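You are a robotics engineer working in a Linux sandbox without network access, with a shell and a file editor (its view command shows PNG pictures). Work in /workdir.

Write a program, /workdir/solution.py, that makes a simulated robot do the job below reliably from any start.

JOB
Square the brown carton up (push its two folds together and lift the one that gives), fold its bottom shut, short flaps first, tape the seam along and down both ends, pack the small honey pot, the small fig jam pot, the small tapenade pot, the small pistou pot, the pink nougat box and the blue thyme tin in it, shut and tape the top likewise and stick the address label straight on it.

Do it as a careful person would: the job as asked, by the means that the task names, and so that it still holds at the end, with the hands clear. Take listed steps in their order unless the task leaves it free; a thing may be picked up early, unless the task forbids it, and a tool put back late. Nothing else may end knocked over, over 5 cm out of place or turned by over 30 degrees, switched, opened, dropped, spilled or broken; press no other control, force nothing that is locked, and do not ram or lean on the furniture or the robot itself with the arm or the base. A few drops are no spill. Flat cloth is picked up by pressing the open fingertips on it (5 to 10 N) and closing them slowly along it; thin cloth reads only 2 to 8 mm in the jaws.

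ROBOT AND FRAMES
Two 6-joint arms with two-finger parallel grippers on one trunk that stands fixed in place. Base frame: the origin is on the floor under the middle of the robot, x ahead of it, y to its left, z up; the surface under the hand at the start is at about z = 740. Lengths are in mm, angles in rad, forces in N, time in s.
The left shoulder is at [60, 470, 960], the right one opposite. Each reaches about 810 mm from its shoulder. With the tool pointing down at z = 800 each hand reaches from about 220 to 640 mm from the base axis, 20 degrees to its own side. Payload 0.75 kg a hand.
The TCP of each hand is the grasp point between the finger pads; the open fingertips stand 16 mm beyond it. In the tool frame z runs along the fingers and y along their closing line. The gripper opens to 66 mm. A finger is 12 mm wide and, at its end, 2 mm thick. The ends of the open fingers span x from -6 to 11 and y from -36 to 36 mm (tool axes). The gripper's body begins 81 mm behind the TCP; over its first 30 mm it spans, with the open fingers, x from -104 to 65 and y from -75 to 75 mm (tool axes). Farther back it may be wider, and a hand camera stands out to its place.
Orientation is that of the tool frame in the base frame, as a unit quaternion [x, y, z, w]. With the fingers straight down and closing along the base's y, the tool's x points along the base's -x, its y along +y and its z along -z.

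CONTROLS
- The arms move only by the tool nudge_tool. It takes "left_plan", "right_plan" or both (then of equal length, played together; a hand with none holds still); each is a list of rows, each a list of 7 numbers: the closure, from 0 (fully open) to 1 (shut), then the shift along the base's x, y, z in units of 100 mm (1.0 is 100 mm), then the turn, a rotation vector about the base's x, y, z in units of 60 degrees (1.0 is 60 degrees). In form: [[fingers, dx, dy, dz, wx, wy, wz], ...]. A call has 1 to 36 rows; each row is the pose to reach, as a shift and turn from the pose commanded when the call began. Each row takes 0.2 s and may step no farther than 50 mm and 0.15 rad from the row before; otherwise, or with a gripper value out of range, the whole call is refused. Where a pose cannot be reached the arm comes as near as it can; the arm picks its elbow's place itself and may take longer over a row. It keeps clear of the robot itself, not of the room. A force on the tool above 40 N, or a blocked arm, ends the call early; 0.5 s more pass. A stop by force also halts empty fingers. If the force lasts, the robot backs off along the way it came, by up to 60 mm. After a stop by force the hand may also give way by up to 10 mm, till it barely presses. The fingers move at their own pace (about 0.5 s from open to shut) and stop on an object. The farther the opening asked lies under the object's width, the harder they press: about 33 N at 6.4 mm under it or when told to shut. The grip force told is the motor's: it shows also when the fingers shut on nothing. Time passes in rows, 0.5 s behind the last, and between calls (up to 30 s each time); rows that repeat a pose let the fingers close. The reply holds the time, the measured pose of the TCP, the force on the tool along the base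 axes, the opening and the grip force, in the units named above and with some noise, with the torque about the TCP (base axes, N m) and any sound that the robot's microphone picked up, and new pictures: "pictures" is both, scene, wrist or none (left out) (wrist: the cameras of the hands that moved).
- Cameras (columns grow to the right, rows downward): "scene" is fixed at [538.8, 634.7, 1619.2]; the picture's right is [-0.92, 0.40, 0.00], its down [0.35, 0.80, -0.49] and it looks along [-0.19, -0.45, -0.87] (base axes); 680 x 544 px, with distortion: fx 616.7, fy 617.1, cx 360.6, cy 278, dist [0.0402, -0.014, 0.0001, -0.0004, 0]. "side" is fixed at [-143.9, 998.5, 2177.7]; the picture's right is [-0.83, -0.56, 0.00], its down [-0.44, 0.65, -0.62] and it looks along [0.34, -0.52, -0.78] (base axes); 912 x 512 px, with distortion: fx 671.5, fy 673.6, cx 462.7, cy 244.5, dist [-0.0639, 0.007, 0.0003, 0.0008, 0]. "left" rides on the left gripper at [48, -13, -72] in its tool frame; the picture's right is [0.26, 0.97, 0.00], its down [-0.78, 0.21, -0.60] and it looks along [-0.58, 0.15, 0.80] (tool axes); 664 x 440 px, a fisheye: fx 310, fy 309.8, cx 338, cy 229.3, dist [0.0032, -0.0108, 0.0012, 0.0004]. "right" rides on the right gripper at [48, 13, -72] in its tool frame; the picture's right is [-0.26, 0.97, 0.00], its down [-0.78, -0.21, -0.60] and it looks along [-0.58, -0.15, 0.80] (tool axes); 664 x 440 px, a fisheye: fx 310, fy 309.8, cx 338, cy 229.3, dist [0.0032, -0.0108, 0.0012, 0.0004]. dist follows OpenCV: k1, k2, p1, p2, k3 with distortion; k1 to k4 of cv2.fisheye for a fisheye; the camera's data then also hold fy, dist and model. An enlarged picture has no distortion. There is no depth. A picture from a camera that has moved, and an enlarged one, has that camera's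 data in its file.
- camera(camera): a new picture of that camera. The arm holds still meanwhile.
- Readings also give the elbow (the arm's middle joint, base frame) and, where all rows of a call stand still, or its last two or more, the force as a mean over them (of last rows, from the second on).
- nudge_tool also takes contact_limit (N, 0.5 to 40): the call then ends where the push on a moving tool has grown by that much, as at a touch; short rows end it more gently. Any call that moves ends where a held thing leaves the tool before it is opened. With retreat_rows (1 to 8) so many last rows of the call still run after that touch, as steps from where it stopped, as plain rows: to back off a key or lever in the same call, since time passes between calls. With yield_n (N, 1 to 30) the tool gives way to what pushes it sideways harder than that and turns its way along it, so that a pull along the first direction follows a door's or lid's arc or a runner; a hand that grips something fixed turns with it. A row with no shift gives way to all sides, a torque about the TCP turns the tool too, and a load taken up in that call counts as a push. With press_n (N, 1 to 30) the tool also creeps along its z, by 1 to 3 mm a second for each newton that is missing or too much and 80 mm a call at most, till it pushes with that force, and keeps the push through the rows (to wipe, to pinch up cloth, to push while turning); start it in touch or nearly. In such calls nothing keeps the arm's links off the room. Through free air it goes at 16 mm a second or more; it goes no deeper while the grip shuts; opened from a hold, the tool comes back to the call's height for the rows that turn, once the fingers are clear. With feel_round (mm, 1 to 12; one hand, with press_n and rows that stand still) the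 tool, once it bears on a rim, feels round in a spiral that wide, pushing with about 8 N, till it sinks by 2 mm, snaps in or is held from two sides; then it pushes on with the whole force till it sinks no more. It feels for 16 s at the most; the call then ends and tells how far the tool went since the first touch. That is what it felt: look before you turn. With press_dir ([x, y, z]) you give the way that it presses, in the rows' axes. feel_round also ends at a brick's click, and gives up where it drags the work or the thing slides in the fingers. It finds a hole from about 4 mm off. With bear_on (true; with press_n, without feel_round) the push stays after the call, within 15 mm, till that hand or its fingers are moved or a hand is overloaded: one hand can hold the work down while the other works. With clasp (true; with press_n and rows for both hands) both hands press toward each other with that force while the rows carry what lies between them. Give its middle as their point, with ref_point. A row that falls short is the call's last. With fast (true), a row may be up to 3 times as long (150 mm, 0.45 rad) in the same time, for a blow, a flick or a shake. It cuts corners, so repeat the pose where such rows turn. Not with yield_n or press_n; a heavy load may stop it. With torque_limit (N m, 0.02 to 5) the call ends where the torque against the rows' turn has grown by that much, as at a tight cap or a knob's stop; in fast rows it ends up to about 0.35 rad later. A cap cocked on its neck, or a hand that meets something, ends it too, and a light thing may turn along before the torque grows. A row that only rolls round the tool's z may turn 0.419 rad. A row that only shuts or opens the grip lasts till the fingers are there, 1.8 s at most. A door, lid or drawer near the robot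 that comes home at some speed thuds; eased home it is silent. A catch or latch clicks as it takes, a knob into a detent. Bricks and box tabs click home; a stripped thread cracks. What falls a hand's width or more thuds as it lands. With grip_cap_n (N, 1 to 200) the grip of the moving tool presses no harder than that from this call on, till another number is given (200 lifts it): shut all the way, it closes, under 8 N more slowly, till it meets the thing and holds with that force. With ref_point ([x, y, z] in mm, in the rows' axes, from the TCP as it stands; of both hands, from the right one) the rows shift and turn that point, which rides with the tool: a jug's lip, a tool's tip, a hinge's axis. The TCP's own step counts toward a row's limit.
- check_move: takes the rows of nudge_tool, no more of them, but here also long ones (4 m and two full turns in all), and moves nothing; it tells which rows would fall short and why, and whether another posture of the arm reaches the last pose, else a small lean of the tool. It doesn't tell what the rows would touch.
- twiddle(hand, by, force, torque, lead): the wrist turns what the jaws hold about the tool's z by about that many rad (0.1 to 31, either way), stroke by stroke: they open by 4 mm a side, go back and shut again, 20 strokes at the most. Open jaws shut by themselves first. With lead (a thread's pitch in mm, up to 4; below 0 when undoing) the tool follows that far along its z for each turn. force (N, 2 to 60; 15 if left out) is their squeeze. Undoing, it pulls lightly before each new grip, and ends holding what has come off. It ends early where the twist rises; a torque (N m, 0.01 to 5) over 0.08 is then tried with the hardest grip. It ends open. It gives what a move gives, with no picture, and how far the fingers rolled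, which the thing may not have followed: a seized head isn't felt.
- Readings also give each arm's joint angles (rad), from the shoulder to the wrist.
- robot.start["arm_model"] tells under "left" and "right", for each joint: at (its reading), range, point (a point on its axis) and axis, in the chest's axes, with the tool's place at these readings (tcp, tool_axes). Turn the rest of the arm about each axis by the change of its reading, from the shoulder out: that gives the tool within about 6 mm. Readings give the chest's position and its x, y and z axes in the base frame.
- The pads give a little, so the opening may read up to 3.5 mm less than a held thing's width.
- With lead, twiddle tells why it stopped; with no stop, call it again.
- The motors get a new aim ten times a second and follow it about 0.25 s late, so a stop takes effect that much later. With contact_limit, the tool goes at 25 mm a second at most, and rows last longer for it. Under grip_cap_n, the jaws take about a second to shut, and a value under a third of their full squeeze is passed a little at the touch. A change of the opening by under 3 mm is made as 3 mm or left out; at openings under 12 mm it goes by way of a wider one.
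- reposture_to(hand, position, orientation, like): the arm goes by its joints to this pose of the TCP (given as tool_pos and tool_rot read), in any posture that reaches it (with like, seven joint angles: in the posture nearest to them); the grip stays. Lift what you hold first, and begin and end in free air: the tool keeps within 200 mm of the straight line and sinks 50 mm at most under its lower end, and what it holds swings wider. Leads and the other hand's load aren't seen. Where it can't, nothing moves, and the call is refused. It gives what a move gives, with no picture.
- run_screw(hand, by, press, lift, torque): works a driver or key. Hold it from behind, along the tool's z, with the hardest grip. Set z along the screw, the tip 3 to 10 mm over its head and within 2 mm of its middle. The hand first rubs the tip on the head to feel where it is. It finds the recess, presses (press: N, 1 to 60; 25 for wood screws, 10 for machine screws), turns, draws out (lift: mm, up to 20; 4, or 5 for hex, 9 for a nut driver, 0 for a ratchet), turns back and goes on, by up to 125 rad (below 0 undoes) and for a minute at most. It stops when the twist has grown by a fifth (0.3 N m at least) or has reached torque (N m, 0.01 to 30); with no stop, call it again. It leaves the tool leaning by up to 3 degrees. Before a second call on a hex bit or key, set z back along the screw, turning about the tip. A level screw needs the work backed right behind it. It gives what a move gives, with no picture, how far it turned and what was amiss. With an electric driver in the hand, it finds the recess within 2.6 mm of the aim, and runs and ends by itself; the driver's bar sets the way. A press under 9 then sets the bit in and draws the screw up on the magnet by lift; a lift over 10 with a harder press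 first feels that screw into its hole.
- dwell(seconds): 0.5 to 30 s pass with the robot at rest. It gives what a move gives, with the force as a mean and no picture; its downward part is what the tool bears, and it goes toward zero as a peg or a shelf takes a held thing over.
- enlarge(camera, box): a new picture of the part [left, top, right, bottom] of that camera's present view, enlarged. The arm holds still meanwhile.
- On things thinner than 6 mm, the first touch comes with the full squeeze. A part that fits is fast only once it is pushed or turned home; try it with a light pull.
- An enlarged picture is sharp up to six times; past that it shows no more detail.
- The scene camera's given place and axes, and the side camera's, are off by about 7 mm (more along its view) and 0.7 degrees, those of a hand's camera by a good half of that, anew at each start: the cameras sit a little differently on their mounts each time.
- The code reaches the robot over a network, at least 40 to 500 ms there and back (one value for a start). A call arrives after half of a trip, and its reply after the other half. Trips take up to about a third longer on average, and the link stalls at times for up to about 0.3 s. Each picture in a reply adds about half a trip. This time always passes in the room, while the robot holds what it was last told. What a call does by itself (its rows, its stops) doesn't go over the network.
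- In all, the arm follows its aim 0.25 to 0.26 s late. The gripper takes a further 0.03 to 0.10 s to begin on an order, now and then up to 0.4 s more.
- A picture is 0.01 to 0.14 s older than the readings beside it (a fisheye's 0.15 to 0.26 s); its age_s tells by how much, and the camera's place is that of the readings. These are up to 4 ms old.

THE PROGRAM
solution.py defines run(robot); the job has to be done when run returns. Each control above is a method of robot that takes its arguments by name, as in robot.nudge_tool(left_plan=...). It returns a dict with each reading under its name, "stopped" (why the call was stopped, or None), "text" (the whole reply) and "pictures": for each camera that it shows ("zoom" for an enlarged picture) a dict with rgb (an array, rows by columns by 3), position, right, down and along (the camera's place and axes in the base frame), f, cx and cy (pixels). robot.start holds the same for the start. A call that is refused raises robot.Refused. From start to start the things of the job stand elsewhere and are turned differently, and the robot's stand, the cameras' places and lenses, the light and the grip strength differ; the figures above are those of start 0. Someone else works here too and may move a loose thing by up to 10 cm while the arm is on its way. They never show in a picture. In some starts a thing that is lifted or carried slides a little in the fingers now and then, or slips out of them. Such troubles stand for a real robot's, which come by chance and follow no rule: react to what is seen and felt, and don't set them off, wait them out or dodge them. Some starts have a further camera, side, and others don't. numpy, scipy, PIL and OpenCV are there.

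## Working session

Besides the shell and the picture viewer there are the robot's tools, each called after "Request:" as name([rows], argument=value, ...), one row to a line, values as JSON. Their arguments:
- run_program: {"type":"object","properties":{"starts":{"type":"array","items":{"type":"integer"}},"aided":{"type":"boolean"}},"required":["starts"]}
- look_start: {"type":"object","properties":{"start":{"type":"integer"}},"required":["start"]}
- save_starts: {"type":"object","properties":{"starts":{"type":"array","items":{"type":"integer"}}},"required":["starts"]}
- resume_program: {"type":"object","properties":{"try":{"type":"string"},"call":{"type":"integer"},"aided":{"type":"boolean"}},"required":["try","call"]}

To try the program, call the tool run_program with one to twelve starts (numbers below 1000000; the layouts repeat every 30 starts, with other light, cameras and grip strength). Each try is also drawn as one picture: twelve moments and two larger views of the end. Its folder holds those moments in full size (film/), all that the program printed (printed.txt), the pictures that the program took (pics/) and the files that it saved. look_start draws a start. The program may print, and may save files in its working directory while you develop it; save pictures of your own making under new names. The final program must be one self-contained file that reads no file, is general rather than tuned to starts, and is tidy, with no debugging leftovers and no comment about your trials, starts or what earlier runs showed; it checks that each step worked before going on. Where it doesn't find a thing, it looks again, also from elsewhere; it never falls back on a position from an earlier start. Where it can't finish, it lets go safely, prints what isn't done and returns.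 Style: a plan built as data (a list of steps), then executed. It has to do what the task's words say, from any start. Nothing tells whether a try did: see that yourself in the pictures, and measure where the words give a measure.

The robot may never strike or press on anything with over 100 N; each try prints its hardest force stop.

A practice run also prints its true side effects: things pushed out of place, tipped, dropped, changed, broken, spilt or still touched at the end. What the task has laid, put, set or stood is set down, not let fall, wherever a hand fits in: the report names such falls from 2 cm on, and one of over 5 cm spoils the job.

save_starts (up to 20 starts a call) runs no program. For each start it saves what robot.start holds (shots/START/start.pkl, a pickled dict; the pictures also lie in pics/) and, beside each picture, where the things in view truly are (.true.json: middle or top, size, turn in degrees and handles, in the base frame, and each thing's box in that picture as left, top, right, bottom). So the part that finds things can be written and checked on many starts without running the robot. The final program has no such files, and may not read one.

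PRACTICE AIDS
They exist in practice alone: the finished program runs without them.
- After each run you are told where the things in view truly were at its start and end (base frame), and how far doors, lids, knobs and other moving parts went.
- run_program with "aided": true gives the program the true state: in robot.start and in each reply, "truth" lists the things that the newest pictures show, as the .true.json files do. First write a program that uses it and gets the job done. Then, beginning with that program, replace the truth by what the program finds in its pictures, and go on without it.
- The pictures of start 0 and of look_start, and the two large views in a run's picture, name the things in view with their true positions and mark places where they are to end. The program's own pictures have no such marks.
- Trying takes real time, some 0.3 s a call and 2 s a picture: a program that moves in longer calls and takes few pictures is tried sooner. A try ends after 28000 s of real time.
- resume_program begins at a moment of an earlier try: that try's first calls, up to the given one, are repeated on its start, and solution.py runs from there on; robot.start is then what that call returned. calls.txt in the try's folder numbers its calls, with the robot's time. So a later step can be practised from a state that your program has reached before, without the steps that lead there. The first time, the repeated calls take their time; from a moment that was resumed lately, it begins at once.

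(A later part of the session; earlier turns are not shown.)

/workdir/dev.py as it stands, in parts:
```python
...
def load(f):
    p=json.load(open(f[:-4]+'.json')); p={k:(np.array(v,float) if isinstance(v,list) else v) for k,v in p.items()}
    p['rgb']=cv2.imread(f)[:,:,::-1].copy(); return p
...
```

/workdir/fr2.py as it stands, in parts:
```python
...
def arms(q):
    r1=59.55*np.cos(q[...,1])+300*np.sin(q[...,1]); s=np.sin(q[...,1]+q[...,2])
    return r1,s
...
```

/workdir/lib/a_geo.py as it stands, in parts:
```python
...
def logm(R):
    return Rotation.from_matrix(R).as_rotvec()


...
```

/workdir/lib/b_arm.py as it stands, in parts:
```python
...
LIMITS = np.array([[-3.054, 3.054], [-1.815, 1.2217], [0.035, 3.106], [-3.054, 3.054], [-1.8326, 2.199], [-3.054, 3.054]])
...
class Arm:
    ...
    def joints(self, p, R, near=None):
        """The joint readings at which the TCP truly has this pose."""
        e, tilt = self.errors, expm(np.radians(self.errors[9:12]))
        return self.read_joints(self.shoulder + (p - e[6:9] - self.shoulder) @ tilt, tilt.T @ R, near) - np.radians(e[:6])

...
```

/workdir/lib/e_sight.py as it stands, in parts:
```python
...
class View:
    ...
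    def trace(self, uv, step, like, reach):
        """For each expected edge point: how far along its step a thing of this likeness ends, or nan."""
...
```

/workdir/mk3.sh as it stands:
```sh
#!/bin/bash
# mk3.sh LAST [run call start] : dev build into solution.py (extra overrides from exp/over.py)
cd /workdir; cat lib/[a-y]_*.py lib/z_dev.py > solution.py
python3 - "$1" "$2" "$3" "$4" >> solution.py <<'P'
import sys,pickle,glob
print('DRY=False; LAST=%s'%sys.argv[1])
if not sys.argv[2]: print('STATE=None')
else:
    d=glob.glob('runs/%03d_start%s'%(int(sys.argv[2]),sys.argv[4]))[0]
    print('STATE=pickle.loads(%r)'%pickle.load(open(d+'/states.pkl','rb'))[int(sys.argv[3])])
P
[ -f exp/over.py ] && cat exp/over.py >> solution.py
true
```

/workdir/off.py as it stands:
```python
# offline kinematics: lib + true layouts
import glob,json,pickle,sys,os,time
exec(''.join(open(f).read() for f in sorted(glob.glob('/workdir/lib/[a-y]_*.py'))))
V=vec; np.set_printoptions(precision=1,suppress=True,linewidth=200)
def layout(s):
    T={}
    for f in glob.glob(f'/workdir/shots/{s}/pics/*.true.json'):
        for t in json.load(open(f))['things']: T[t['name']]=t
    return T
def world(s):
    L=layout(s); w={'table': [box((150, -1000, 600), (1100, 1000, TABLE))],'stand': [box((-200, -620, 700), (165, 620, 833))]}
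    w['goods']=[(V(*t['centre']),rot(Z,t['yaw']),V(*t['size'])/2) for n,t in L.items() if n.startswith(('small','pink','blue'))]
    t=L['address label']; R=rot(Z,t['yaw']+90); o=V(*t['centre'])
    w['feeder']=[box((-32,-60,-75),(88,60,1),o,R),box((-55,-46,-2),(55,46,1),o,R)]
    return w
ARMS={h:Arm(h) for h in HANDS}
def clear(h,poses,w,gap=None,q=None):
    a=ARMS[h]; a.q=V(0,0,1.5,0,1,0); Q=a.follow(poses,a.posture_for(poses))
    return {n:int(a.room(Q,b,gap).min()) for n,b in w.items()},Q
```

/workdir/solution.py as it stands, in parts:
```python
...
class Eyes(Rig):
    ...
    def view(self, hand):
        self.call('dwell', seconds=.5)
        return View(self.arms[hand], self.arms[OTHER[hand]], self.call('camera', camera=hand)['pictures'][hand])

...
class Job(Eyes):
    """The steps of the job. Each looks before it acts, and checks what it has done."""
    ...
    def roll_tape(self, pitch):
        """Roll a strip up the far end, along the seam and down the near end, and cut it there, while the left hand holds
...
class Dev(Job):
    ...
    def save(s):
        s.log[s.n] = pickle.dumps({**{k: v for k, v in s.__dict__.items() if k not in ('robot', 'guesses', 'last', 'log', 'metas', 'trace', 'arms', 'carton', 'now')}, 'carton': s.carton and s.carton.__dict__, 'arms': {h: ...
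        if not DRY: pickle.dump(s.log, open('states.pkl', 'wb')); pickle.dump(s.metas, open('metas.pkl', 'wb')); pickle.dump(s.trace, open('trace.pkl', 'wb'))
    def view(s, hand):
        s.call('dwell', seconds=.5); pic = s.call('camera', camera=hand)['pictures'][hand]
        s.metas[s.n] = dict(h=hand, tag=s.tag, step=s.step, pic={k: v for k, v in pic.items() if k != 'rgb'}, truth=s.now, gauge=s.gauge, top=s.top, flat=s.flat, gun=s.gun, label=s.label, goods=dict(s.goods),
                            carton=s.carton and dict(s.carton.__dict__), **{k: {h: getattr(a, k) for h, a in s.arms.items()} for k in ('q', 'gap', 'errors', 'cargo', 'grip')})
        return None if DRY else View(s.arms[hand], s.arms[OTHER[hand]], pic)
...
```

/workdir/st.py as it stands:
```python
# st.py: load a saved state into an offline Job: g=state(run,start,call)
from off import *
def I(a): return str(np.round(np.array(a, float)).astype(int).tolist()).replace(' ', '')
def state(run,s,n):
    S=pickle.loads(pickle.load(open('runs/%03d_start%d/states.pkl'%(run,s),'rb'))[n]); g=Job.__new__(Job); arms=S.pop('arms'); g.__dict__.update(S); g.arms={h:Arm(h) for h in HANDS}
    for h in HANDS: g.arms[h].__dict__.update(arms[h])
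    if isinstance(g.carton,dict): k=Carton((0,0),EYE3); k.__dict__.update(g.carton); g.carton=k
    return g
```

Request:
resume_program(try="073_start24", call=512, aided=true)

```text
start 24: the program ran to its end; ended at 1319 s after 63 calls; force stops 0; side effects: pc gun is still touched; picture: runs/075_start24/film.png
truly, at the start (base frame, mm): brown carton middle [403.0, 68.0, 742.0], turned -86.0 degrees; small honey pot middle [315.0, 296.0, 769.0], turned 104.0 degrees; brown carton inside top [364.0, 65.0, 838.0], turned -86.0 degrees; small fig jam pot middle [294.0, 381.0, 769.0], turned 104.0 degrees; small tapenade pot middle [395.0, 315.0, 769.0], turned 104.0 degrees; small pistou pot middle [374.0, 401.0, 769.0], turned 104.0 degrees; pink nougat box middle [474.0, 335.0, 762.0], turned 104.0 degrees; blue thyme tin middle [454.0, 420.0, 765.0], turned 104.0 degrees; address label middle [451.0, -292.0, 815.0], turned -103.0 degrees; brown carton left bottom flap middle [313.0, 72.0, 749.0], turned to 0.0 degrees (shut 90.0, open 0.0); brown carton front bottom flap middle [309.0, 61.0, 742.0], turned to 0.0 degrees (shut 90.0, open 0.0); brown carton left wall middle [402.0, 78.0, 749.0], turned to 2.0 degrees (shut 90.0, open 0.0); brown carton back bottom flap middle [323.0, -128.0, 752.0], turned to 0.0 degrees (shut 90.0, open 0.0); brown carton back wall middle [417.0, -121.0, 752.0], turned to 178.0 degrees (shut 90.0, open 0.0); brown carton right bottom flap middle [328.0, -138.0, 745.0], turned to -0.0 degrees (shut 90.0, open 0.0); brown carton right wall middle [418.0, -131.0, 745.0], turned to 2.0 degrees (shut 90.0, open 0.0)
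truly, at the end (base frame, mm): brown carton middle [402.0, 60.0, 787.0], turned -1.0 degrees; address label middle [451.0, -292.0, 815.0], turned -103.0 degrees; red tape gun middle [508.0, -444.0, 952.0], turned 6.0 degrees; brown carton front top flap middle [401.0, 12.0, 833.0], turned to 90.2 degrees (shut 90.0, open 0.0); brown carton left top flap middle [344.0, -34.0, 829.0], turned to 90.0 degrees (shut 90.0, open 0.0); brown carton back top flap middle [405.0, -85.0, 833.0], turned to 90.2 degrees (shut 90.0, open 0.0); brown carton right top flap middle [462.0, -39.0, 829.0], turned to 90.0 degrees (shut 90.0, open 0.0); brown carton left wall middle [296.0, -35.0, 787.0], turned to 88.0 degrees (shut 90.0, open 0.0); label feeder middle [478.0, -298.0, 777.0], turned -103.0 degrees; brown carton right wall middle [510.0, -38.0, 787.0], turned to 88.0 degrees (shut 90.0, open 0.0); brown carton back wall middle [405.0, -133.0, 787.0], turned to 92.0 degrees (shut 90.0, open 0.0); preserves board middle [384.0, 358.0, 744.0], turned 104.0 degrees; carton leaflet middle [734.0, -14.0, 873.0], turned -81.0 degrees
truly, parts that move: brown carton left bottom flap turns from 90 (shut) to 0 (open) degrees: 0 at the start, 0 to 0 on the way, 0 at the end; brown carton front bottom flap turns from 90 (shut) to 0 (open) degrees: 0 at the start, 0 to 0 on the way, 0 at the end; brown carton left wall turns from 90 (shut) to 0 (open) degrees: 2 at the start, 2 to 88 on the way, 88 at the end; brown carton back bottom flap turns from 90 (shut) to 0 (open) degrees: 0 at the start, 0 to 0 on the way, 0 at the end; brown carton back wall turns from 90 (shut) to 0 (open) degrees: 178 at the start, 92 to 178 on the way, 92 at the end; brown carton right bottom flap turns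 from 90 (shut) to 0 (open) degrees: -0 at the start, -0 to -0 on the way, -0 at the end; brown carton right wall turns from 90 (shut) to 0 (open) degrees: 2 at the start, 2 to 88 on the way, 88 at the end; brown carton right top flap turns from 90 (shut) to 0 (open) degrees: 89.9 at the start, 89.9 to 90 on the way, 90 at the end
26#512 off 12.799082936902488
lift [61,21,108] tilt 5.8 Fz -9.8 | 
y-25 nod-6 F0 [62,1,9] tilt -0.1 Fz -0.2 |  [-74,10,2] tilt 2.8 Fz -7.7 | 
y-25 nod-6 F0.5 [64,13,1] tilt 4.1 Fz 6.3 rip |  [-77,11,2] tilt 3.5 Fz -1.7 rip, rip, rip | snap
y-25 nod-6 F1.5 [64,10,1] tilt 3.5 Fz 7.7 rip |  [-74,12,1] tilt 4.1 Fz 0.6 rip, rip, rip | snap
y-25 nod-6 F2.5 [64,8,1] tilt 3.6 Fz 10.1 rip |  [-77,10,1] tilt 3.6 Fz 4.2 rip, rip, rip | snap
y-25 nod-6 F3.5 [60,6,1] tilt 2.4 Fz 9.9 rip |  [-83,3,1] tilt 1.8 Fz 3.7 rip, rip, rip | snap
y-25 nod-6 F4.5 [63,2,0] tilt 1.9 Fz 10.5 rip |  [-83,-1,1] tilt 0.7 Fz 5.1 rip, rip, rip | snap
y-25 nod-6 F6 [56,1,0] tilt 1.3 Fz 11.3 rip |  [-90,0,0] tilt 0.7 Fz 5.1 rip, rip, rip | rip, snap
y-14 nod-6 F7 [50,13,0] tilt 0.7 Fz 10.6 rip |  [-99,11,1] tilt 0.7 Fz 2.6 rip, rip, rip | snap
y-37 nod-6 F7 [50,-14,1] tilt 0.1 Fz 10.6 rip |  [-94,-15,0] tilt 0.1 Fz 4.6 snap | 
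y-42 nod-6 F7 [47,-22,1] tilt -0.5 Fz 9.3 |  [-107,-17,-2] tilt 0.0 Fz -1.8 | 
y-25 nod-2 F7 [51,3,2] tilt 4.8 Fz 9.9 rip |  [-98,3,2] tilt 4.9 Fz 2.6 rip, rip, rip | rip, snap
y-25 nod-11 F7 [44,-2,0] tilt -4.6 Fz 9.8 rip |  [-100,-6,1] tilt -5.1 Fz 4.3 rip, rip, rip | snap
y-25 nod0 F7 [53,38,4] tilt 16.3 Fz 8.3 |  [-92,54,5] tilt 19.5 Fz 0.0 | 
y-25 nod-14 F7 [36,28,1] tilt 0.3 Fz 9.4 |  [-110,30,-1] tilt 0.9 Fz 2.0 | 
[end] #575 1318s
```

```bash
cd /workdir && python3 - <<'E'
from st import *
T=pickle.load(open(f'/workdir/runs/075_start24/trace.pkl','rb'))
g=state(73,24,512); a=g.arms['right']
for t in T[:16]+T[-14:-4]:
    p,R=t['pose']['right']
    print(t['n'],I(t['lag']['right']),I(np.degrees(logm(R@t['goal']['right'][1].T))),I(np.degrees(a.joints(p,R)[0])),[e[:150] for e in t['extra']])
print(np.degrees(LIMITS).T)
E
sed -n 1,194p lib/b_arm.py
```

```text
513 [-3,3,-5] [13,64,-3] [27,42,66,120,69,74] []
514 [-1,2,1] [0,0,0] [27,48,69,124,74,65] []
515 [-3,3,-4] [0,0,1] [27,40,62,119,67,79] []
516 [-2,2,-4] [-6,0,0] [27,44,69,117,69,70] []
517 [-3,3,-3] [0,0,0] [27,45,69,117,69,70] []
518 [-2,1,-3] [0,0,1] [35,25,105,128,72,51] []
519 [0,0,-5] [0,1,0] [26,39,61,111,64,84] []
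520 [-1,1,-3] [0,0,0] [26,44,68,116,69,71] []
521 [1,-2,9] [1,0,0] [26,45,69,119,71,69] ['heard: rip']
522 [-1,-1,9] [1,0,1] [35,26,105,129,74,49] ['heard: rip, rip, rip']
523 [0,-2,-4] [0,1,0] [26,38,61,111,64,84] ['heard: snap']
524 [2,-1,-4] [0,0,0] [26,44,68,116,69,71] []
525 [1,-3,13] [2,0,0] [26,45,69,119,71,69] ['heard: rip']
526 [0,-1,13] [2,0,0] [35,26,105,130,74,49] ['heard: rip, rip, rip']
527 [2,0,-6] [0,1,0] [26,39,61,111,64,84] ['heard: snap']
528 [1,0,-1] [-1,0,0] [26,44,68,116,69,72] []
562 [4,-1,7] [1,-1,-1] [36,26,103,127,66,51] ['heard: rip, rip, rip']
563 [0,0,-5] [0,1,0] [28,40,57,104,60,90] ['heard: snap']
564 [-3,2,-2] [10,0,0] [25,44,72,122,75,67] []
565 [4,-4,6] [1,0,-1] [25,46,72,124,76,64] []
566 [3,0,2] [0,-1,-1] [34,28,108,133,81,44] []
567 [0,-1,-6] [0,1,0] [25,38,66,119,69,78] []
568 [-1,1,4] [-13,0,1] [28,45,62,108,62,79] []
569 [1,0,10] [1,-1,0] [28,46,64,110,63,74] []
570 [1,1,5] [1,-1,0] [38,25,101,124,63,53] []
571 [1,-1,-5] [0,1,0] [28,41,53,99,59,94] []
[[-175. -104.    2. -175. -105. -175.]
 [ 175.   70.  178.  175.  126.  175.]]

# ---------------------------------------------------------------- the arm (joints in rad)

LIMITS = np.array([[-3.054, 3.054], [-1.815, 1.2217], [0.035, 3.106], [-3.054, 3.054], [-1.8326, 2.199], [-3.054, 3.054]])
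UPPER, FORE, HAND = vec(59.55, 0, 300), 300.0, 199.7
# The soft joints: sag per N m of the arm's own weight and of a load, and the width of their friction band.
SAG = np.radians([0, .179, .177, .63, .43, 1])
GIVE = np.radians([.47, .216, .252, .73, 1.55, 5.5])
NO_PUSH = np.zeros(6)
BAND, BAND_PER_NM = np.radians([.27, .158, .325, .138, .08, .28]), np.radians([0, .083, .027, 0, 0, 0])


def hinge(axis, a):
    c, s, R = np.cos(a), np.sin(a), np.zeros(np.shape(a) + (3, 3))
    i, j = (axis + 1) % 3, (axis + 2) % 3
    R[..., axis, axis], R[..., i, i], R[..., j, j], R[..., j, i], R[..., i, j] = 1, c, c, s, -s
    return R


def hand_boxes(side, gap):
    """The gripper in its tool frame."""
    parts = {'rail': box((-17, -76, -73), (19, 76, -102)), 'slide': box((-36, -76, -90), (30, 76, -102)),
             'eye': box((40, -13 * side - 12, -72), (64, -13 * side + 12, -94)), 'wrist': box((-32, -40, -102), (38, 40, -225)),
             'bulge': box((-112, -25, -95), (-78, 25, -139)), 'stem': box((-78, -20, -112), (-32, 20, -139))}
    for s in (-1, 1):
        for k, (z0, z1, x0, x1, y1) in enumerate(((16, 6, -4, 10, 4), (6, -10, -9, 14, 10), (-10, -30, -16, 19, 17), (-30, -73, -26, 27, 25))):
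            parts[f'finger{s}{k}'] = box((x0, s * (gap / 2 + 1.3 * k), z0), (x1, s * (gap / 2 + y1), z1))
    return parts


class Arm:
    """One arm's kinematics, and how its true pose differs from the pose that it reads."""

    def __init__(self, name):
        self.name, self.side = name, SIDE[name]
        self.shoulder = vec(60, 470 * self.side, 960)
        self.signs = vec(-self.side, 1, 1, -self.side, 1, -self.side)
        self.errors = np.zeros(18)  # joint zeros (deg), base shift, base tilt (deg), camera shift, camera turn (deg)
        self.sense, self.trim = np.zeros(6), np.zeros(6)
        self.grip, self.push = 0.0, NO_PUSH
        self.q = self.command = self.goal = self.gap = None
        self.unload()

    def unload(self):
        """Nothing is carried: no load (kg, its middle in the tool's frame) and no cargo (points on its skin)."""
        self.load, self.cargo = None, np.zeros((0, 3))

    def links(self, q):
        """The axes of the six links, the elbow and the wrist; q may hold many postures."""
        R, frames = EYE3, []
        for k, axis in enumerate((2, 1, 1, 2, 1, 2)):
            R = R @ hinge(axis, q[..., k] * self.signs[k])
            frames.append(R)
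        elbow = self.shoulder + frames[1] @ UPPER
        return frames, elbow, elbow + FORE * frames[2][..., 2]

    def read_pose(self, q):
        frames, _, wrist = self.links(q)
        return wrist + HAND * frames[5][..., 2], frames[5]

    def read_joints(self, p, R, near=None):
        """Both wrist postures for a pose as read, or the one nearer to the given joints."""
        w = p - HAND * R[:, 2] - self.shoulder
        upper, bend = norm(UPPER), np.arctan2(UPPER[0], UPPER[2])
        c = (w @ w - upper ** 2 - FORE ** 2) / (2 * upper * FORE)
        if abs(c) > 1:
            raise Trouble(f'the {self.name} hand cannot reach {np.round(p)}')
        turn, e = np.arctan2(w[1], w[0]), np.arccos(c)
        lift = np.arctan2(np.hypot(w[0], w[1]), w[2]) - np.arctan2(FORE * np.sin(e), upper + FORE * np.cos(e)) - bend
        M = (hinge(2, turn) @ hinge(1, lift + e + bend)).T @ R
        both = [vec(turn, lift, e + bend, np.arctan2(s * M[1, 2], s * M[0, 2]), s * np.arccos(np.clip(M[2, 2], -1, 1)),
                    np.arctan2(s * M[2, 1], -s * M[2, 0])) * self.signs for s in (1, -1)]
        return both if near is None else min(both, key=lambda q: abs(q - near)[3:].sum())

    def pose(self, q=None, errors=None):
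        """The true pose of the TCP."""
        e = self.errors if errors is None else errors
        p, R = self.read_pose((self.q if q is None else q) + np.radians(e[:6]))
        tilt = expm(np.radians(e[9:12]))
        return self.shoulder + (p - self.shoulder) @ tilt.T + e[6:9], tilt @ R

    def joints(self, p, R, near=None):
        """The joint readings at which the TCP truly has this pose."""
        e, tilt = self.errors, expm(np.radians(self.errors[9:12]))
        return self.read_joints(self.shoulder + (p - e[6:9] - self.shoulder) @ tilt, tilt.T @ R, near) - np.radians(e[:6])

    def tip(self, point=(0, 0, 16)):
        p, R = self.pose()
        return p + R @ vec(*point)

    def lead(self, q, push=NO_PUSH):
        """The joint aim that brings the soft joints to rest at q while the TCP exerts a force and a torque (N, N m)."""
        F, elbow, wrist = self.links(q)
        origins = np.array([self.shoulder, self.shoulder, elbow, wrist, wrist, wrist])
        axes = np.array([f[:, k] for f, k in zip(F, (2, 1, 1, 2, 1, 2))]) * self.signs[:, None]

        def torque(kg, point, link=5):
            return np.cross(point - origins, axes)[:, 2] * 9.81e-3 * kg * (np.arange(6) <= link)

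        own = (torque(.79, self.shoulder + F[1] @ vec(20, 0, 206), 1) + torque(.32, elbow + 105 * F[2][:, 2], 2)
               + torque(.41, elbow + 250 * F[2][:, 2], 3) + torque(.115, wrist + 46 * F[4][:, 2], 4)
               + torque(.55, wrist + F[5] @ vec(-12, 0, 112)))
        load = torque(self.load[0], wrist + F[5] @ (self.load[1] + HAND * Z)) if self.load else 0
        load = load - np.cross(axes, wrist + HAND * F[5][:, 2] - origins) @ push[:3] / 1000 - axes @ push[3:]
        return q - SAG * own - GIVE * load + (BAND + BAND_PER_NM * abs(own + load)) * self.sense - self.trim

    def boxes(self, q=None):
        """The arm as an obstacle."""
        q = self.q if q is None else q
        p, R = self.pose(q)
        F, elbow, _ = self.links(q)
        parts = [(p + R @ c, R, half) for c, _, half in hand_boxes(self.side, 66 * (1 - self.grip)).values()]
        if len(self.cargo):
            parts.append(box(self.cargo.min(0), self.cargo.max(0), p, R))
        return parts + [box((-30, -42, -30), (30, 42, 325), elbow, F[2]), box((-30, -50, 0), (85, 50, 330), self.shoulder, F[1])]

    def skin(self, q, gap=None):
        """Points all over the hand, its cargo and the forearm, for each posture of q."""
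        gap = 66 * (1 - self.grip) if gap is None else gap
        hand = np.vstack([box_skin(b) for b in hand_boxes(self.side, gap).values()] + [self.cargo])
        p, R = self.pose(q)
        F, elbow, _ = self.links(q)
        fore = box_skin(box((-28, -40, 0), (28, 40, 320)), 45)
        return np.concatenate([p[:, None] + hand @ R.transpose(0, 2, 1), elbow[:, None] + fore @ F[3].transpose(0, 2, 1)], 1)

    def room(self, q, boxes, gap=None):
        """The clearance of each posture of q (rows) from each box (columns)."""
        points = self.skin(q, gap)
        middle = points.mean(1)
        reach = norm(points - middle[:, None]).max(1)
        out = np.array([box_distance(middle, b) - reach for b in boxes]).T
        for k, b in enumerate(boxes):
            near = out[:, k] < 40
            if near.any():
                out[near, k] = box_distance(points[near], b).min(1)
        return out

    def follow(self, poses, q):
        out = []
        for w in poses:
            q = self.joints(w[0], w[1], q)
            out.append(q)
        return np.array(out)

    def posture_for(self, poses):
        """Joints for the first pose from which the others follow well inside the joints' ranges."""
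        def margin(q):
            Q = self.follow(poses, q)
            ends = np.minimum(Q - LIMITS[:, 0], LIMITS[:, 1] - Q)[:, 3:].min()
            jump = abs(np.diff(Q, axis=0, prepend=Q[:1])).max()
            return min(ends, abs(Q[:, 4]).min(), 2.2 - jump, .35) - .02 * abs(q - self.q).max()
        return max(self.joints(*poses[0][:2]), key=margin)

    def route(self, goal, boxes, margin=22):
        """Postures that lead to the goal on straight joint moves, clear of the boxes."""
        ends = np.array([self.q, goal])
        own = np.minimum(margin, self.room(ends, boxes) - 2)

        def free(a, b, first, last):
            t = np.linspace(0, 1, int(abs((b - a) * [3, 3, 3, 1.5, 1.5, 1]).max() / .12) + 3)[:, None]
            Q = a + (b - a) * t
            need = np.full((len(Q), len(boxes)), float(margin))
            p = self.pose(Q)[0]
            for k, used in ((0, first), (1, last)):
                if used:
                    need = np.minimum(need, own[k] + .12 * norm(p - p[-k])[:, None])
            return (self.room(Q, boxes) >= need).all()

        if free(*ends, True, True):
            return [goal]
        rng = np.random.default_rng(0)
        for count in (120, 400):
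            t = np.clip(rng.uniform(-.3, 1.3, (count, 1)), 0, 1)
            spread = rng.uniform(.1, 1, (count, 1)) * [.45, .45, .45, .7, .7, .7]
            nodes = ends[0] + (ends[1] - ends[0]) * t + (rng.normal(size=(count, 6)) - [0, .7, 0, 0, 0, 0]) * spread
            nodes = np.clip(nodes, LIMITS[:, 0] + .1, LIMITS[:, 1] - .1)
            nodes = np.vstack([ends, nodes[self.room(nodes, boxes).min(1) > margin + 3]])
            cost, checked = norm((nodes[:, None] - nodes) * [2, 2, 2, 1, 1, 1]) ** 1.2 + .5, set()
            for _ in range(count):
                length, before = dijkstra(cost, indices=0, return_predecessors=True)
                if np.isinf(length[1]):
                    break
                path = [1]
                while path[0]:
                    path.insert(0, before[path[0]])
                for i, j in zip(path, path[1:]):
                    if (i, j) not in checked and not free(nodes[i], nodes[j], i == 0, j == 1):
                        cost[i, j] = cost[j, i] = np.inf
                        break
                    checked.add((i, j))
                else:
                    return list(nodes[path[1:]])
        raise Trouble(f'no free way for the {self.name} arm')
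```

```bash
cd /workdir; python3 t51.py 67 7,14,24,26,2 y,x,z 2>&1 | cut -c1-90 ; sed -n 1,258p lib/e_view.py
```

```text
7 9 grasp 0 snaps [13]
  x      125  121  122   96   97   63   61  -94  -92 -124 -123 -123 -137 -203 -204  107
  y       -5   -8   -7    2    4    3    3    1    3    2   10   12   12   12   12 -427
  z      -58  -57  -23    9    0    1    1    1    4  -19  -25  -65  -65   17   18 -106
7 25 grasp 0 snaps [1, 4, 12]
  x      125  121  121  101   99   60   59  -93  -92 -125 -120 -121 -134 -206 -209  104
  y       -7   -7   -2    1    2   -2   -3   -7   -2   -4    4    5    8    9    9 -438
  z      -58  -59  -24    8    0    1    1    0    2  -22  -24  -65  -64   17   18  -13
14 9 grasp 0 snaps [12]
  x      128  122  120   97   99   68   65  -91  -89 -123 -122 -121 -133 -194 -196  184
  y       -8   -7   -7   -2   -3  -11  -10  -10   -7   -7   -7   -6   -2   -1    1 -370
  z      -63  -61  -25    6   -1    0    0    0    5  -18  -25  -66  -66   18   20  -89
14 25 grasp 0 snaps [2, 12]
  x      124  121  120   93   89   56   57  -97  -95 -128 -121 -120 -130 -203 -204  162
  y       -9   -6   -3    5    5    2    2   -5    2    3    2    3    5    8    8 -382
  z      -63  -62  -26    6    1    1    1    0    4  -19  -21  -61  -62   18   20   -7
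24 9 grasp 0 snaps [7, 13]
  x      127  120  122   95   96   71   68  -88  -92 -126 -122 -123 -135 -206 -206  154
  y        7    3    4   11   13    8   11   11   13   11   19   20   20   19   20 -389
  z      -59  -58  -24    8    1    1    1    0    3  -19  -22  -63  -63   18   19  -90
26 9 grasp 0 snaps [12]
  x      127  123  121   92   93   68   67  -88  -89 -123 -123 -122 -134 -198 -198  154
  y       -2   -5   -6    3    6    2    4    2    1    4    9   10   10   10    9 -377
  z      -58  -58  -24    9    1    0    1    1    6  -17  -23  -62  -63   18   18  -91
26 25 grasp 0 snaps [12]
  x      128  121  121   97   95   64   60  -88  -88 -121 -122 -122 -132 -196 -194  148
  y       -4   -4    0    2    6   -2   -2   -4   -3   -3    3    4    4    7    7 -392
  z      -58  -57  -22   10    1    0    1    0    5  -15  -24  -66  -64   18   20   -6
2 9 grasp 0 snaps [13]
  x      126  121  122   96   93   65   61  -95  -92 -126 -121 -122 -138 -213 -212  212
  y       -6   -6   -5    3    3   -4   -4   -7   -3   -4    6    5    7   10    9 -323
  z      -61  -62  -26    6    0    0    0    0    2  -20  -27  -67  -67   16   16  -77


# ---------------------------------------------------------------- the carton in a picture

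def card_edges(carton):
    """Points on the rims of both faces of every piece of card: the piece's number, and place, along and outward in its own axes."""
    pieces, parts = [], []
    for k, (_, _, (x, y, z)) in enumerate(carton.boxes()):
        for face in (-z, z):
            parts.append(polygon([(-x, -y, face), (x, -y, face), (x, y, face), (-x, y, face)], 11))
            parts[-1][2, :, 2] = np.sign(face)
            pieces += [k] * parts[-1].shape[1]
    return np.array(pieces), np.concatenate(parts, 1)


def placed(boxes, pieces, edges):
    """Such edges in the base frame."""
    middles, axes = (np.array([b[k] for b in boxes])[pieces] for k in (0, 1))
    out = np.einsum('nij,knj->kni', axes, edges)
    out[0] += middles
    return out


def outline(view, boxes, pieces, edges):
    """Which of the edges show as a piece's contour, the ways outward from them, and which of them have no card behind them."""
    eye, (points, along, corner) = view.camera[0], placed(boxes, pieces, edges)
    out = unit(np.cross(points - eye, along))
    out *= np.sign((out * corner).sum(1))[:, None]
    own = placed(boxes, pieces, edges[[0, 2]] * [[[1, 1, 1]], [[0, 0, 1]]])[1]
    contour = ((out * own).sum(1) > 0) & ((out * (corner - own)).sum(1) > 0)
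    behind = np.min([cast(eye, unit(points + d * out - eye), boxes) for d in (1, 5)], 0) - norm(points - eye)
    seen = contour & (behind > 25)
    return seen, np.stack([points, along, out])[:, seen], np.isinf(behind[seen])


def card_colour(view, boxes):
    """A likeness for card in this picture's light, taken from where the boxes are expected."""
    uv = view.project(np.vstack([box_skin((middle, axes, .8 * half)) for middle, axes, half in boxes]))
    rgb = sample(view.rgb, uv)
    hue, saturation, _ = hsv(np.vstack([rgb[brown(rgb) * sample(view.free, uv) > .9], [190, 150, 100]]))
    usual, palest = np.median(hue), np.percentile(saturation, 20)

    def like(rgb):
        hue, saturation, value = hsv(rgb)
        return ramp(hue - usual, -7, -3.5) * ramp(hue - usual, 26, 14) * ramp(saturation / palest, .5, .75) * ramp(value, 15, 30)

    return like


def fit_carton(view, carton, like, reaches):
    """Move the carton and its open flaps until its contours lie on those in the picture. Gives it and the share that does."""
    pieces, edges = card_edges(carton)
    loose, shares = [name for name in FLAPS if carton.flaps[name] != 90], []
    slack = 4 if carton.lower == 0 and carton.axes[2, 2] < .5 else 1

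    def make(x):
        return carton.but(carton.middle[:2] + x[:2], rot(Z, x[2]) @ carton.axes, x[3], **dict(zip(loose, x[4:])))

    def measure(x, reach):
        seen, shown, outer = outline(view, make(x).boxes(), pieces, edges)
        shares.append(Match(view, shown[:, outer], like, reach).share)
        use = outer | (reach < 9)
        match, use = Match(view, shown[:, use], like, reach), np.flatnonzero(seen)[use]
        return lambda x: match.misfit(placed(make(x).boxes(), pieces[use], edges[:1, use])[0])

    x = vec(0, 0, 0, carton.skew, *[carton.flaps[name] for name in loose])
    x = refine(x, vec(20, 20, 8, slack, *[2] * len(loose)), measure, reaches, x * [1, 1, 1, slack > 1, *[1] * len(loose)])
    return make(x), shares[-1]


def flap_angle(view, carton, like, name):
    """A flap's angle: the given one, unless its contour is missing there and clear at another."""
    pieces, edges = card_edges(carton)
    own = (pieces == 4 + 2 * FLAPS.index(name)) & (edges[0, :, 1] > -FLAP / 2)

    def fit(angle):
        match = Match(view, outline(view, carton.but(**{name: angle}).boxes(), pieces[own], edges[:, own])[1], like, 3)
        return match.hits / max(match.count, 8), angle

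    share, angle = fit(carton.flaps[name])
    if angle == 90 or share > .25:
        return angle
    return max([(.6, angle)] + [fit(a) for a in np.arange(-20, 85, 1.5)])[1]


def place_carton(view, carton):
    """The carton as the picture shows it, starting from how it is expected; None if it is not seen clearly."""
    reaches, like = (22, 16, 11, 8, 6, 4, 3, 3), card_colour(view, carton.boxes())
    best, share = fit_carton(view, carton, like, reaches)
    if share < .74:
        _, edges, outer = outline(view, carton.boxes(), *card_edges(carton))
        edges = edges[:, outer]
        edges[0, :, :2] -= carton.middle[:2]
        place, _ = search([view], edges, like, vec(*carton.middle[:2], 0), (110, 110, 24), 14)
        other, other_share = fit_carton(view, carton.but(place, rot(Z, place[2]) @ carton.axes), like, reaches)
        best = other if other_share > share + .1 else best
    best, share = fit_carton(view, best.but(**{name: flap_angle(view, best, like, name) for name in FLAPS}), like, reaches[3:])
    return best if share > .74 else None


# ---------------------------------------------------------------- the flat carton and the tape gun in a picture

def fit_edges(view, edges, like, place, span, width):
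    """A thing's place near the given one, from its edges as a function of the place; None if too few of them are found."""
    def measure(x, reach):
        own = edges(x)
        matches.append(Match(view, moved(own, x), like, reach))
        return lambda x: matches[-1].misfit(moved(own, x)[0])

    matches = []
    found, _ = search([view], edges(place), like, place, span, width)
    found = refine(found, vec(15, 15, 8), measure, (16, 12, 8, 6, 4, 3, 3))
    fit_edges.share = matches[-1].share, matches[-1].count
    return found if matches[-1].share > .62 and matches[-1].count > 25 else None


def place_flat(view, place):
    return fit_edges(view, lambda _: FLAT_EDGES, card_colour(view, flat_boxes(place)), place, (110, 110, 30), 14)


def contour(eye, corners):
    """The edge points of a convex body's outline as seen from an eye."""
    middle = corners.mean(0)
    seen = (corners - eye) @ aim(middle - eye, X + Y)
    hull = corners[cv2.convexHull(np.float32(1000 * seen[:, :2] / seen[:, 2:]), returnPoints=False)[:, 0]]
    parts = []
    for a, b in zip(hull, np.roll(hull, -1, 0)):
        count = round(norm(b - a) / 5)
        for p in a + np.outer((np.arange(count) + .5) / max(count, 1), b - a):
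            out = unit(np.cross(p - eye, b - a))
            parts.append([p, unit(b - a), out * np.sign(out @ (p - middle))])
    return np.stack(parts, 1)


def red(rgb):
    hue, saturation, value = hsv(rgb)
    return ramp(abs(hue + 2), 22, 14) * ramp(saturation, .08, .2) * ramp(value, 25, 45)


GUN_RED = [np.array([(x, 33 + y * a, GUN_LEVEL + z * b) for x in (-292, -165.7) for y, z in ((11, 12), (8.6, 17.9), (2.8, 20.3))
                     for a in (-1, 1) for b in (-1, 1)]), RING * 37.8 + vec(-105.7, 60, GUN_LEVEL + 26.8)]


def place_gun(view, place, span):
    """The gun's place, from its red handle and hub."""
    def edges(place):
        origin, axes = frame(place, 0)
        return np.concatenate([contour((view.camera[0] - origin) @ axes, part) for part in GUN_RED], 1)

    return fit_edges(view, edges, red, place, span, 7)


# ---------------------------------------------------------------- labels, and the goods by their labels

def colours(rgb):
    """Red against green, yellow against blue and, counting less, brightness; a change of light only shifts these."""
    return np.log(rgb + 12) @ np.float32([[1, .5, .2], [-1, .5, .2], [0, -1, .2]])


def label_fits(view, place, level, span, half, ground, contrast, pixel, step):
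    """Search a level plane for a white rectangle on a ground whose colour differs from it by this contrast.
    Gives the best separate fits as (correlation, place)."""
    size = norm(vec(*half)) + 18
    r, n = int(size / pixel), int(span[0] / pixel)
    x, y = np.meshgrid(*[np.arange(-n - r, n + r + 1) * pixel] * 2)
    uv = view.project(np.stack([x + place[0], y + place[1], 0 * x + level], -1))
    blur = pixel * view.focus[0] / norm(view.camera[0] - vec(*place[:2], level)) / 3
    rgb = cv2.morphologyEx(sample(cv2.GaussianBlur(view.rgb, (0, 0), blur), uv), cv2.MORPH_CLOSE, np.ones((int(2.3 / pixel + .5) * 2 + 1,) * 2))
    free, image = sample(view.free, uv), colours(rgb)
    layers = [free * layer for layer in (1, image @ np.float32(unit(contrast)), (image ** 2).sum(-1), *np.moveaxis(image, -1, 0))]
    x, y = (a[n:n + 2 * r + 1, n:n + 2 * r + 1] for a in (x, y))
    turns, scores = place[2] + np.arange(-span[2], span[2] + .1, step), []
    for turn in turns:
        u, v = x * cos(turn) + y * sin(turn), y * cos(turn) - x * sin(turn)
        label = np.float32(ramp(np.maximum(abs(u) - half[0], abs(v) - half[1]), pixel, -pixel))
        mask = np.maximum(label, np.float32(ramp(ground(u, v), 0, -2 * pixel)))
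        area, total, squares, *sums = (cv2.matchTemplate(layer, mask, cv2.TM_CCORR) + 1e-3 for layer in layers)
        inner, inner_total = (cv2.matchTemplate(layer, label, cv2.TM_CCORR) for layer in layers[:2])
        spread = np.maximum(squares - sum(s * s for s in sums) / area, 0) + mask.sum() * .02 ** 2
        scores.append((total * inner / area - inner_total) * np.sqrt(abs(area) / mask.sum() / spread / np.maximum(inner - inner ** 2 / area, 1)))
    best, turn = np.max(scores, 0), turns[np.argmax(scores, 0)]
    peaks = np.argwhere(best == cv2.dilate(best, np.ones((r, r))))
    return sorted(((best[j, i], (place[0] + (i - n) * pixel, place[1] + (j - n) * pixel, turn[j, i])) for j, i in peaks), reverse=True)


def find_labels(view, place, level, span, half, ground, contrast, count):
    """The likeliest places of such a label, searched coarsely and then finely."""
    pixel = np.sqrt(norm(vec(*half))) / 2.4
    return [label_fits(view, rough, level, (2 * pixel, 2 * pixel, 9), half, ground, contrast, pixel / 3.5, 1.5)[0]
            for _, rough in label_fits(view, place, level, span, half, ground, contrast, pixel, 9)[:count]]


LID_CONTRAST = {'honey pot': (9, 138, -29), 'fig jam pot': (49, -32, -38), 'tapenade pot': (7, 3, -73), 'pistou pot': (-49, 25, -40),
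                'nougat box': (18, 4, -6), 'thyme tin': (-31, -47, -13)}
LID_LABEL = {'nougat box': (14, 18), 'thyme tin': (12.5, 20)}


def place_good(view, name, place, span, foot):
    """The place of one of the goods that stands at this height; a pot has no heading."""
    size, half = GOODS[name], LID_LABEL.get(name, (18.5, 10.5))
    x, y = size[:2] / 2
    rim = np.stack([RING * 23.7, RING]) if size is POT else polygon([(-x, -y, 0), (x, -y, 0), (x, y, 0), (-x, y, 0)], 5)[[0, 2]]

    def top(u, v):
        return np.hypot(u, v) - 23 if size is POT else np.maximum(abs(u) - x, abs(v) - y) + 1

    def judge(score, found):
        """The correlation, marked down unless a rim lies round the label, and label and top have their colours."""
        origin, axes = frame(found, foot + size[2])
        uv = [view.project(origin + p @ axes.T) for p in (rim[0] - 3.5 * rim[1], rim[0] + 3.5 * rim[1], RING * [half[0] - 4, half[1] - 3, 0])]
        inside, outside, label = (colours(sample(view.rgb, p)) for p in uv)
        label = np.median(label, 0)
        contrast = np.median(inside[abs(rim[1][:, int(size is POT)]) > .6], 0) - label + 1e-6
        return score * (ramp(np.percentile(norm(inside - outside), 35), .03, .15) * ramp(unit(contrast) @ unit(LID_CONTRAST[name]), .78, .88)
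                        * ramp(abs(label[0] - .07), .33, .21) * ramp(abs(label[1] - .2), .45, .3) * ramp(sample(view.free, uv[0]).mean(), .5, .8))

    fits = find_labels(view, vec(*place[:2], 0), foot + size[2], (span, span, 90), half, top, LID_CONTRAST[name], 1 + span // 40)
    score, found = max((judge(*fit), fit[1]) for fit in fits)
    place_good.score = score
    return vec(*found) * [1, 1, size is not POT] if score > (.5 if span > 50 else .35) else None


def place_label(view, place, span, level=LABEL_TOP):
    """The address label's place: on its dark feeder or, at another level, on the carton."""
    def feeder(u, v):
        return np.maximum(abs(u - 28) - 59, abs(v) - 60) - 2

    def card(u, v):
        return np.maximum(abs(u) - LABEL_HALF[0] - 16, abs(v) - LABEL_HALF[1] - 10)

    ground, contrast = (feeder, (0, -.2, -1)) if level == LABEL_TOP else (card, (.4, 1, -.6))
    for score, found in sorted(find_labels(view, place, level, span, LABEL_HALF, ground, contrast, 3), reverse=True):
        points, _, out = moved(polygon([(x * LABEL_HALF[0], y * LABEL_HALF[1], level) for x, y in ((-1, -1), (1, -1), (1, 1), (-1, 1))]), found)
        uv = view.project(points - 4 * out), view.project(points + 4 * out)
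        edge = (sample(view.rgb, uv[0]) - sample(view.rgb, uv[1]))[:, 2] > 10
        place_label.score = score, (edge * sample(view.free, uv[1])).mean()
        if score > .45 and (edge * sample(view.free, uv[1])).mean() > .62:
            return vec(*found)
    return None


# ---------------------------------------------------------------- the tape

def is_taped(view, carton, part):
    """True if both edges of a strip of tape are seen all along the seam, or well down the near or the far wall; else None."""
    if part == 'seam':
        line, facing = [vec(x, 0, RIM + 2) for x in range(-80, 81, 10)], Z
    else:
        facing = X if part == 'far' else -X
        line = [(LONG + CARD) * facing + (RIM - z) * Z for z in range(8, 37, 4)]
    if unit(view.camera[0] - carton.at(*line[0])) @ carton.axes @ facing < .12:
        return None
    uv = view.project(carton.middle + (np.array(line)[:, None] + np.outer(np.arange(-47, 48), Y)) @ carton.axes.T)
    image, free = cv2.blur(colours(sample(view.rgb, uv))[..., :2], (5, 1)), sample(view.free, uv)
    step = (image[:, 8:] - image[:, :-8]) * (free[:, 8:] * free[:, :-8])[..., None]
    edges = np.sqrt(np.maximum(-(step[:, :-48] * step[:, 48:]).sum(-1), 0))
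    strip = cv2.dilate(edges, np.ones((1, 9)))[:, np.minimum(edges, .15).sum(0).argmax()]
    return True if (strip < .045).sum() <= (part == 'seam') else None
```

```bash
cd /workdir && cat lib/e_sight.py; sed -n 1,92p lib/a_geo.py | grep -n "^def \|^[A-Z].* = " 
```

```text
# ---------------------------------------------------------------- pictures from the hands' cameras

def cast(origin, rays, boxes):
    """How far each ray goes until it meets one of the boxes."""
    best = np.full(len(rays), np.inf)
    for middle, axes, half in boxes:
        o, d = (origin - middle) @ axes, rays @ axes + 1e-9
        a, b = (-half - o) / d, (half - o) / d
        enter, leave = np.minimum(a, b).max(1), np.maximum(a, b).min(1)
        best = np.where((enter < leave) & (enter > 0), np.minimum(enter, best), best)
    return best


def sample(image, uv):
    flat = np.vstack([uv.reshape(-1, 2), [0, 0]]).astype(np.float32)[:, None]
    parts = [cv2.remap(image, flat[k:k + 30000], None, cv2.INTER_LINEAR) for k in range(0, len(flat), 30000)]
    return np.concatenate(parts)[:-1].reshape(uv.shape[:-1] + image.shape[2:])


class View:
    """A fisheye picture, the joint readings that go with it, and which of its pixels the robot does not hide."""

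    def __init__(self, arm, other, picture):
        self.arm, self.q = arm, arm.q
        p, R = arm.read_pose(arm.q)
        self.mount = R.T @ (picture['position'] - p), R.T @ np.array([picture[k] for k in ('right', 'down', 'along')]).T
        self.focus, self.centre, self.dist = vec(picture['f'], picture['fy']), vec(picture['cx'], picture['cy']), picture['dist']
        self.rgb = cv2.GaussianBlur(picture['rgb'].astype(np.float32), (0, 0), .7)
        self.camera = self.pose()
        rows, columns = self.rgb.shape[:2]
        uv = np.stack(np.meshgrid(np.arange(1.5, columns, 4), np.arange(1.5, rows, 4)), -1)
        p, R = arm.pose()
        fingers = [(p + R @ c, R, half + 1.5) for name, (c, _, half) in hand_boxes(arm.side, arm.gap).items() if 'finger' in name]
        rays = self.rays(uv.reshape(-1, 2))
        own, others = (np.isfinite(cast(self.camera[0], rays, boxes)).reshape(uv.shape[:2]) for boxes in (fingers, other.boxes()))
        own &= cv2.erode(self.rgb.max(-1), np.ones((7, 7)))[2::4, 2::4] < 100
        hidden = own | others | (norm(uv - self.centre) > 1.04 * self.focus[0])
        self.free = cv2.resize(np.float32(~hidden), (columns, rows), interpolation=cv2.INTER_NEAREST)

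    def pose(self, errors=None):
        e = self.arm.errors if errors is None else errors
        p, R = self.arm.pose(self.q, e)
        return p + R @ (self.mount[0] + e[12:15]), R @ expm(np.radians(e[15:18])) @ self.mount[1]

    def stretch(self, angle):
        return 1 + sum(k * np.minimum(angle, 1.3) ** (2 * n + 2) for n, k in enumerate(self.dist))

    def project(self, points, camera=None):
        origin, axes = camera or self.camera
        d = (points - origin) @ axes
        r = norm(d[..., :2]) + 1e-9
        angle = np.arctan2(r, d[..., 2])
        return self.centre + self.focus * d[..., :2] * (angle * self.stretch(angle) / r)[..., None]

    def rays(self, uv):
        xy = (uv - self.centre) / self.focus
        r = angle = norm(xy) + 1e-9
        for _ in range(5):
            angle = r / self.stretch(angle)
        return np.column_stack([xy * (np.sin(angle) / r)[:, None], np.cos(angle)]) @ self.camera[1].T

    def across(self, points, along, out):
        """Where edge points lie in the picture, and the unit steps across their edges there, toward out."""
        uv = self.project(points)
        step = unit(self.project(points + along) - uv)[:, ::-1] * [1, -1]
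        return uv, step * np.sign(((self.project(points + out) - uv) * step).sum(1))[:, None]

    def trace(self, uv, step, like, reach):
        """For each expected edge point: how far along its step a thing of this likeness ends, or nan."""
        s = np.arange(-reach - 4, reach + 5)
        line = uv[:, None] + step[:, None] * s[:, None]
        rgb, free = sample(self.rgb, line), sample(self.free, line) > .99
        alike = like(rgb)
        change = np.pad(norm(rgb[:, 2:] - rgb[:, :-2]), ((0, 0), (1, 1)))
        inside, outside = (alike[:, :-8] + alike[:, 1:-7]) / 2, (alike[:, 8:] + alike[:, 7:-1]) / 2
        strength = change[:, 4:-4] * inside * np.clip(1.05 + 2 / reach - outside, 0, 1) * free[:, :-8] * free[:, 8:]
        best, rows = (strength * (1 - .4 * (s[4:-4] / reach) ** 2)).argmax(1), np.arange(len(uv))
        near = best[:, None] + 4 + np.arange(-2, 3)
        weight = change[rows[:, None], near] ** 3 + 1e-6
        return np.where(strength[rows, best] > 12, (weight * s[near]).sum(1) / weight.sum(1), np.nan)


class Match:
    """Edges that were expected in a view, and where they were found."""

    def __init__(self, view, edges, like, reach):
        uv, step = view.across(*edges)
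        off = view.trace(uv, step, like, reach)
        self.view, self.used, self.count = view, np.isfinite(off), (sample(view.free, uv - 5 * step) * sample(view.free, uv + 5 * step) > .9).sum()
        self.step, self.found = step[self.used], (uv + step * off[:, None])[self.used]
        self.hits = (abs(off[self.used]) < 1.5).sum()
        self.share = self.hits / max(self.count, 30)

    def misfit(self, points, camera=None):
        return ((self.view.project(points[self.used], camera) - self.found) * self.step).sum(1)


def ramp(x, low, high):
    return np.clip((x - low) / (high - low), 0, 1)


def tints(rgb):
    """Red over green and green over blue as shares of the brightness, and the brightness."""
    r, g, b = np.moveaxis(rgb, -1, 0)
    return (r - g) / (r + g + b + 30), (g - b) / (r + g + b + 30), (r + g + b) / 3


def brown(rgb):
    warm, yellow, light = tints(rgb)
    return ramp(warm, -.02, 0) * ramp(warm + yellow, .04, .08) * ramp(light, 20, 35)


def hsv(rgb):
    """Hue in degrees from red, saturation, and value."""
    r, g, b = np.moveaxis(rgb, -1, 0)
    return np.degrees(np.arctan2(1.732 * (g - b), 2 * r - g - b)), 1 - (rgb.min(-1) + 2) / (rgb.max(-1) + 2), rgb.max(-1)


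def dark(rgb):
    return ramp(rgb.max(-1), 150, 70)


def polygon(corners, step=10, closed=True):
    """Edge points of a level polygon that runs counterclockwise: places, directions along and outward."""
    corners, parts = np.array(corners, float), []
    for a, b in zip(corners, np.roll(corners, -1, 0)[:None if closed else -1]):
        if norm(b - a) > 12:
            t = np.linspace(4, norm(b - a) - 4, int(norm(b - a) / step) + 2)[:, None]
            parts.append(np.stack([a + t * unit(b - a), 0 * t + unit(b - a), 0 * t + np.cross(unit(b - a), Z)]))
    return np.concatenate(parts, 1)


def moved(edges, place):
    """Edges of a thing at a place (x, y, heading)."""
    out = edges @ rot(Z, place[2]).T
    out[0, :, :2] += place[:2]
    return out


def refine(x, spread, measure, reaches, centre=None):
    """Robust Gauss-Newton. measure(x, reach) looks for edges and gives their misfit as a function of x."""
    x, centre = np.array(x, float), np.array(x if centre is None else centre, float)
    for reach in reaches:
        misfit = measure(x, reach)
        r = misfit(x)
        J = np.array([(misfit(x + d) - r) / .01 for d in np.diag(.01 * spread)]).T
        step = np.zeros(len(x))
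        for scale in np.maximum(.7, reach / vec(2, 3, 4, 6, 6, 6)):
            W = J.T / (1 + ((r + J @ step) / scale) ** 2) / (4 + scale ** 2)
            step = -np.linalg.solve(W @ J + np.eye(len(x)), W @ r + (x - centre) / spread)
        x = x + step * spread
    return x


def search(views, edges, like, place, span, width):
    """The place (x, y, heading) within a span of the given one at which a thing's outline best parts its colour from the rest."""
    radius = norm(edges[0, :, :2]).max()
    edges, steps = edges[:, ::edges.shape[1] // 70 + 1], vec(1, 1, np.degrees(1 / radius)) * width * .7
    grid = [np.linspace(-s, s, 2 * int(np.ceil(s / d)) + 1) + p for p, s, d in zip(place, span, steps)]
    shifts = np.stack(np.meshgrid(grid[0], grid[1], 0), -1).reshape(-1, 1, 3)
    scores = np.zeros((len(grid[2]), len(shifts)))
    for view in views:
        blur = width * view.focus[0] / norm(view.camera[0] - vec(*place[:2], edges[0, :, 2].mean())) / 2.5
        image = cv2.GaussianBlur((like(view.rgb) - .5) * view.free, (0, 0), blur)
        for k, turn in enumerate(grid[2]):
            points, _, out = edges @ rot(Z, turn).T
            for sign in (1, -1):
                scores[k] += sign * sample(image, view.project(points - sign * width * out + shifts)).mean(1) / len(views)
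    k, n = np.unravel_index(scores.argmax(), scores.shape)
    return vec(*shifts[n, 0, :2], grid[2][k]), scores[k, n]
12:X, Y, Z = np.eye(3)
13:EYE3 = np.eye(3)
14:HANDS = ('left', 'right')
15:SIDE = {'left': 1, 'right': -1}
16:OTHER = {'left': 'right', 'right': 'left'}
17:TABLE = 740.0
24:def vec(*a):
28:def norm(v):
32:def unit(v):
36:def sin(deg):
40:def cos(deg):
44:def wrap(deg, period=360):
48:def heading(v):
52:def expm(w):
56:def logm(R):
60:def rot(axis, deg):
64:def aim(z, x):
71:def tip_at(p, R, grip=None, tip=(3.5, 0, 16), force=(0, 0, 0)):
76:def box(lo, hi, origin=np.zeros(3), R=EYE3):
82:def box_distance(points, b):
87:def box_skin(b, step=26):
```

```bash
cd /workdir && cat > exp/over.py <<'E'
def rt(self, pitch):
    def go(*a, **k):
        Dev.go(self, *a, **k); self.tag = 'gunhand'; self.view('right')
    self.tag = 'gunhand'; self.view('right')
    self.go = go
    try: Job.roll_tape(self, pitch)
    finally: del self.go
    g = G; g.save(); raise SystemExit
Dev.roll_tape = rt
_run = run
def run(robot):
    try: _run(robot)
    except SystemExit: pass
E
./mk3.sh 25 73 504 2; python3 -c "import ast;ast.parse(open('solution.py').read())"
```

```text
(no output)
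```

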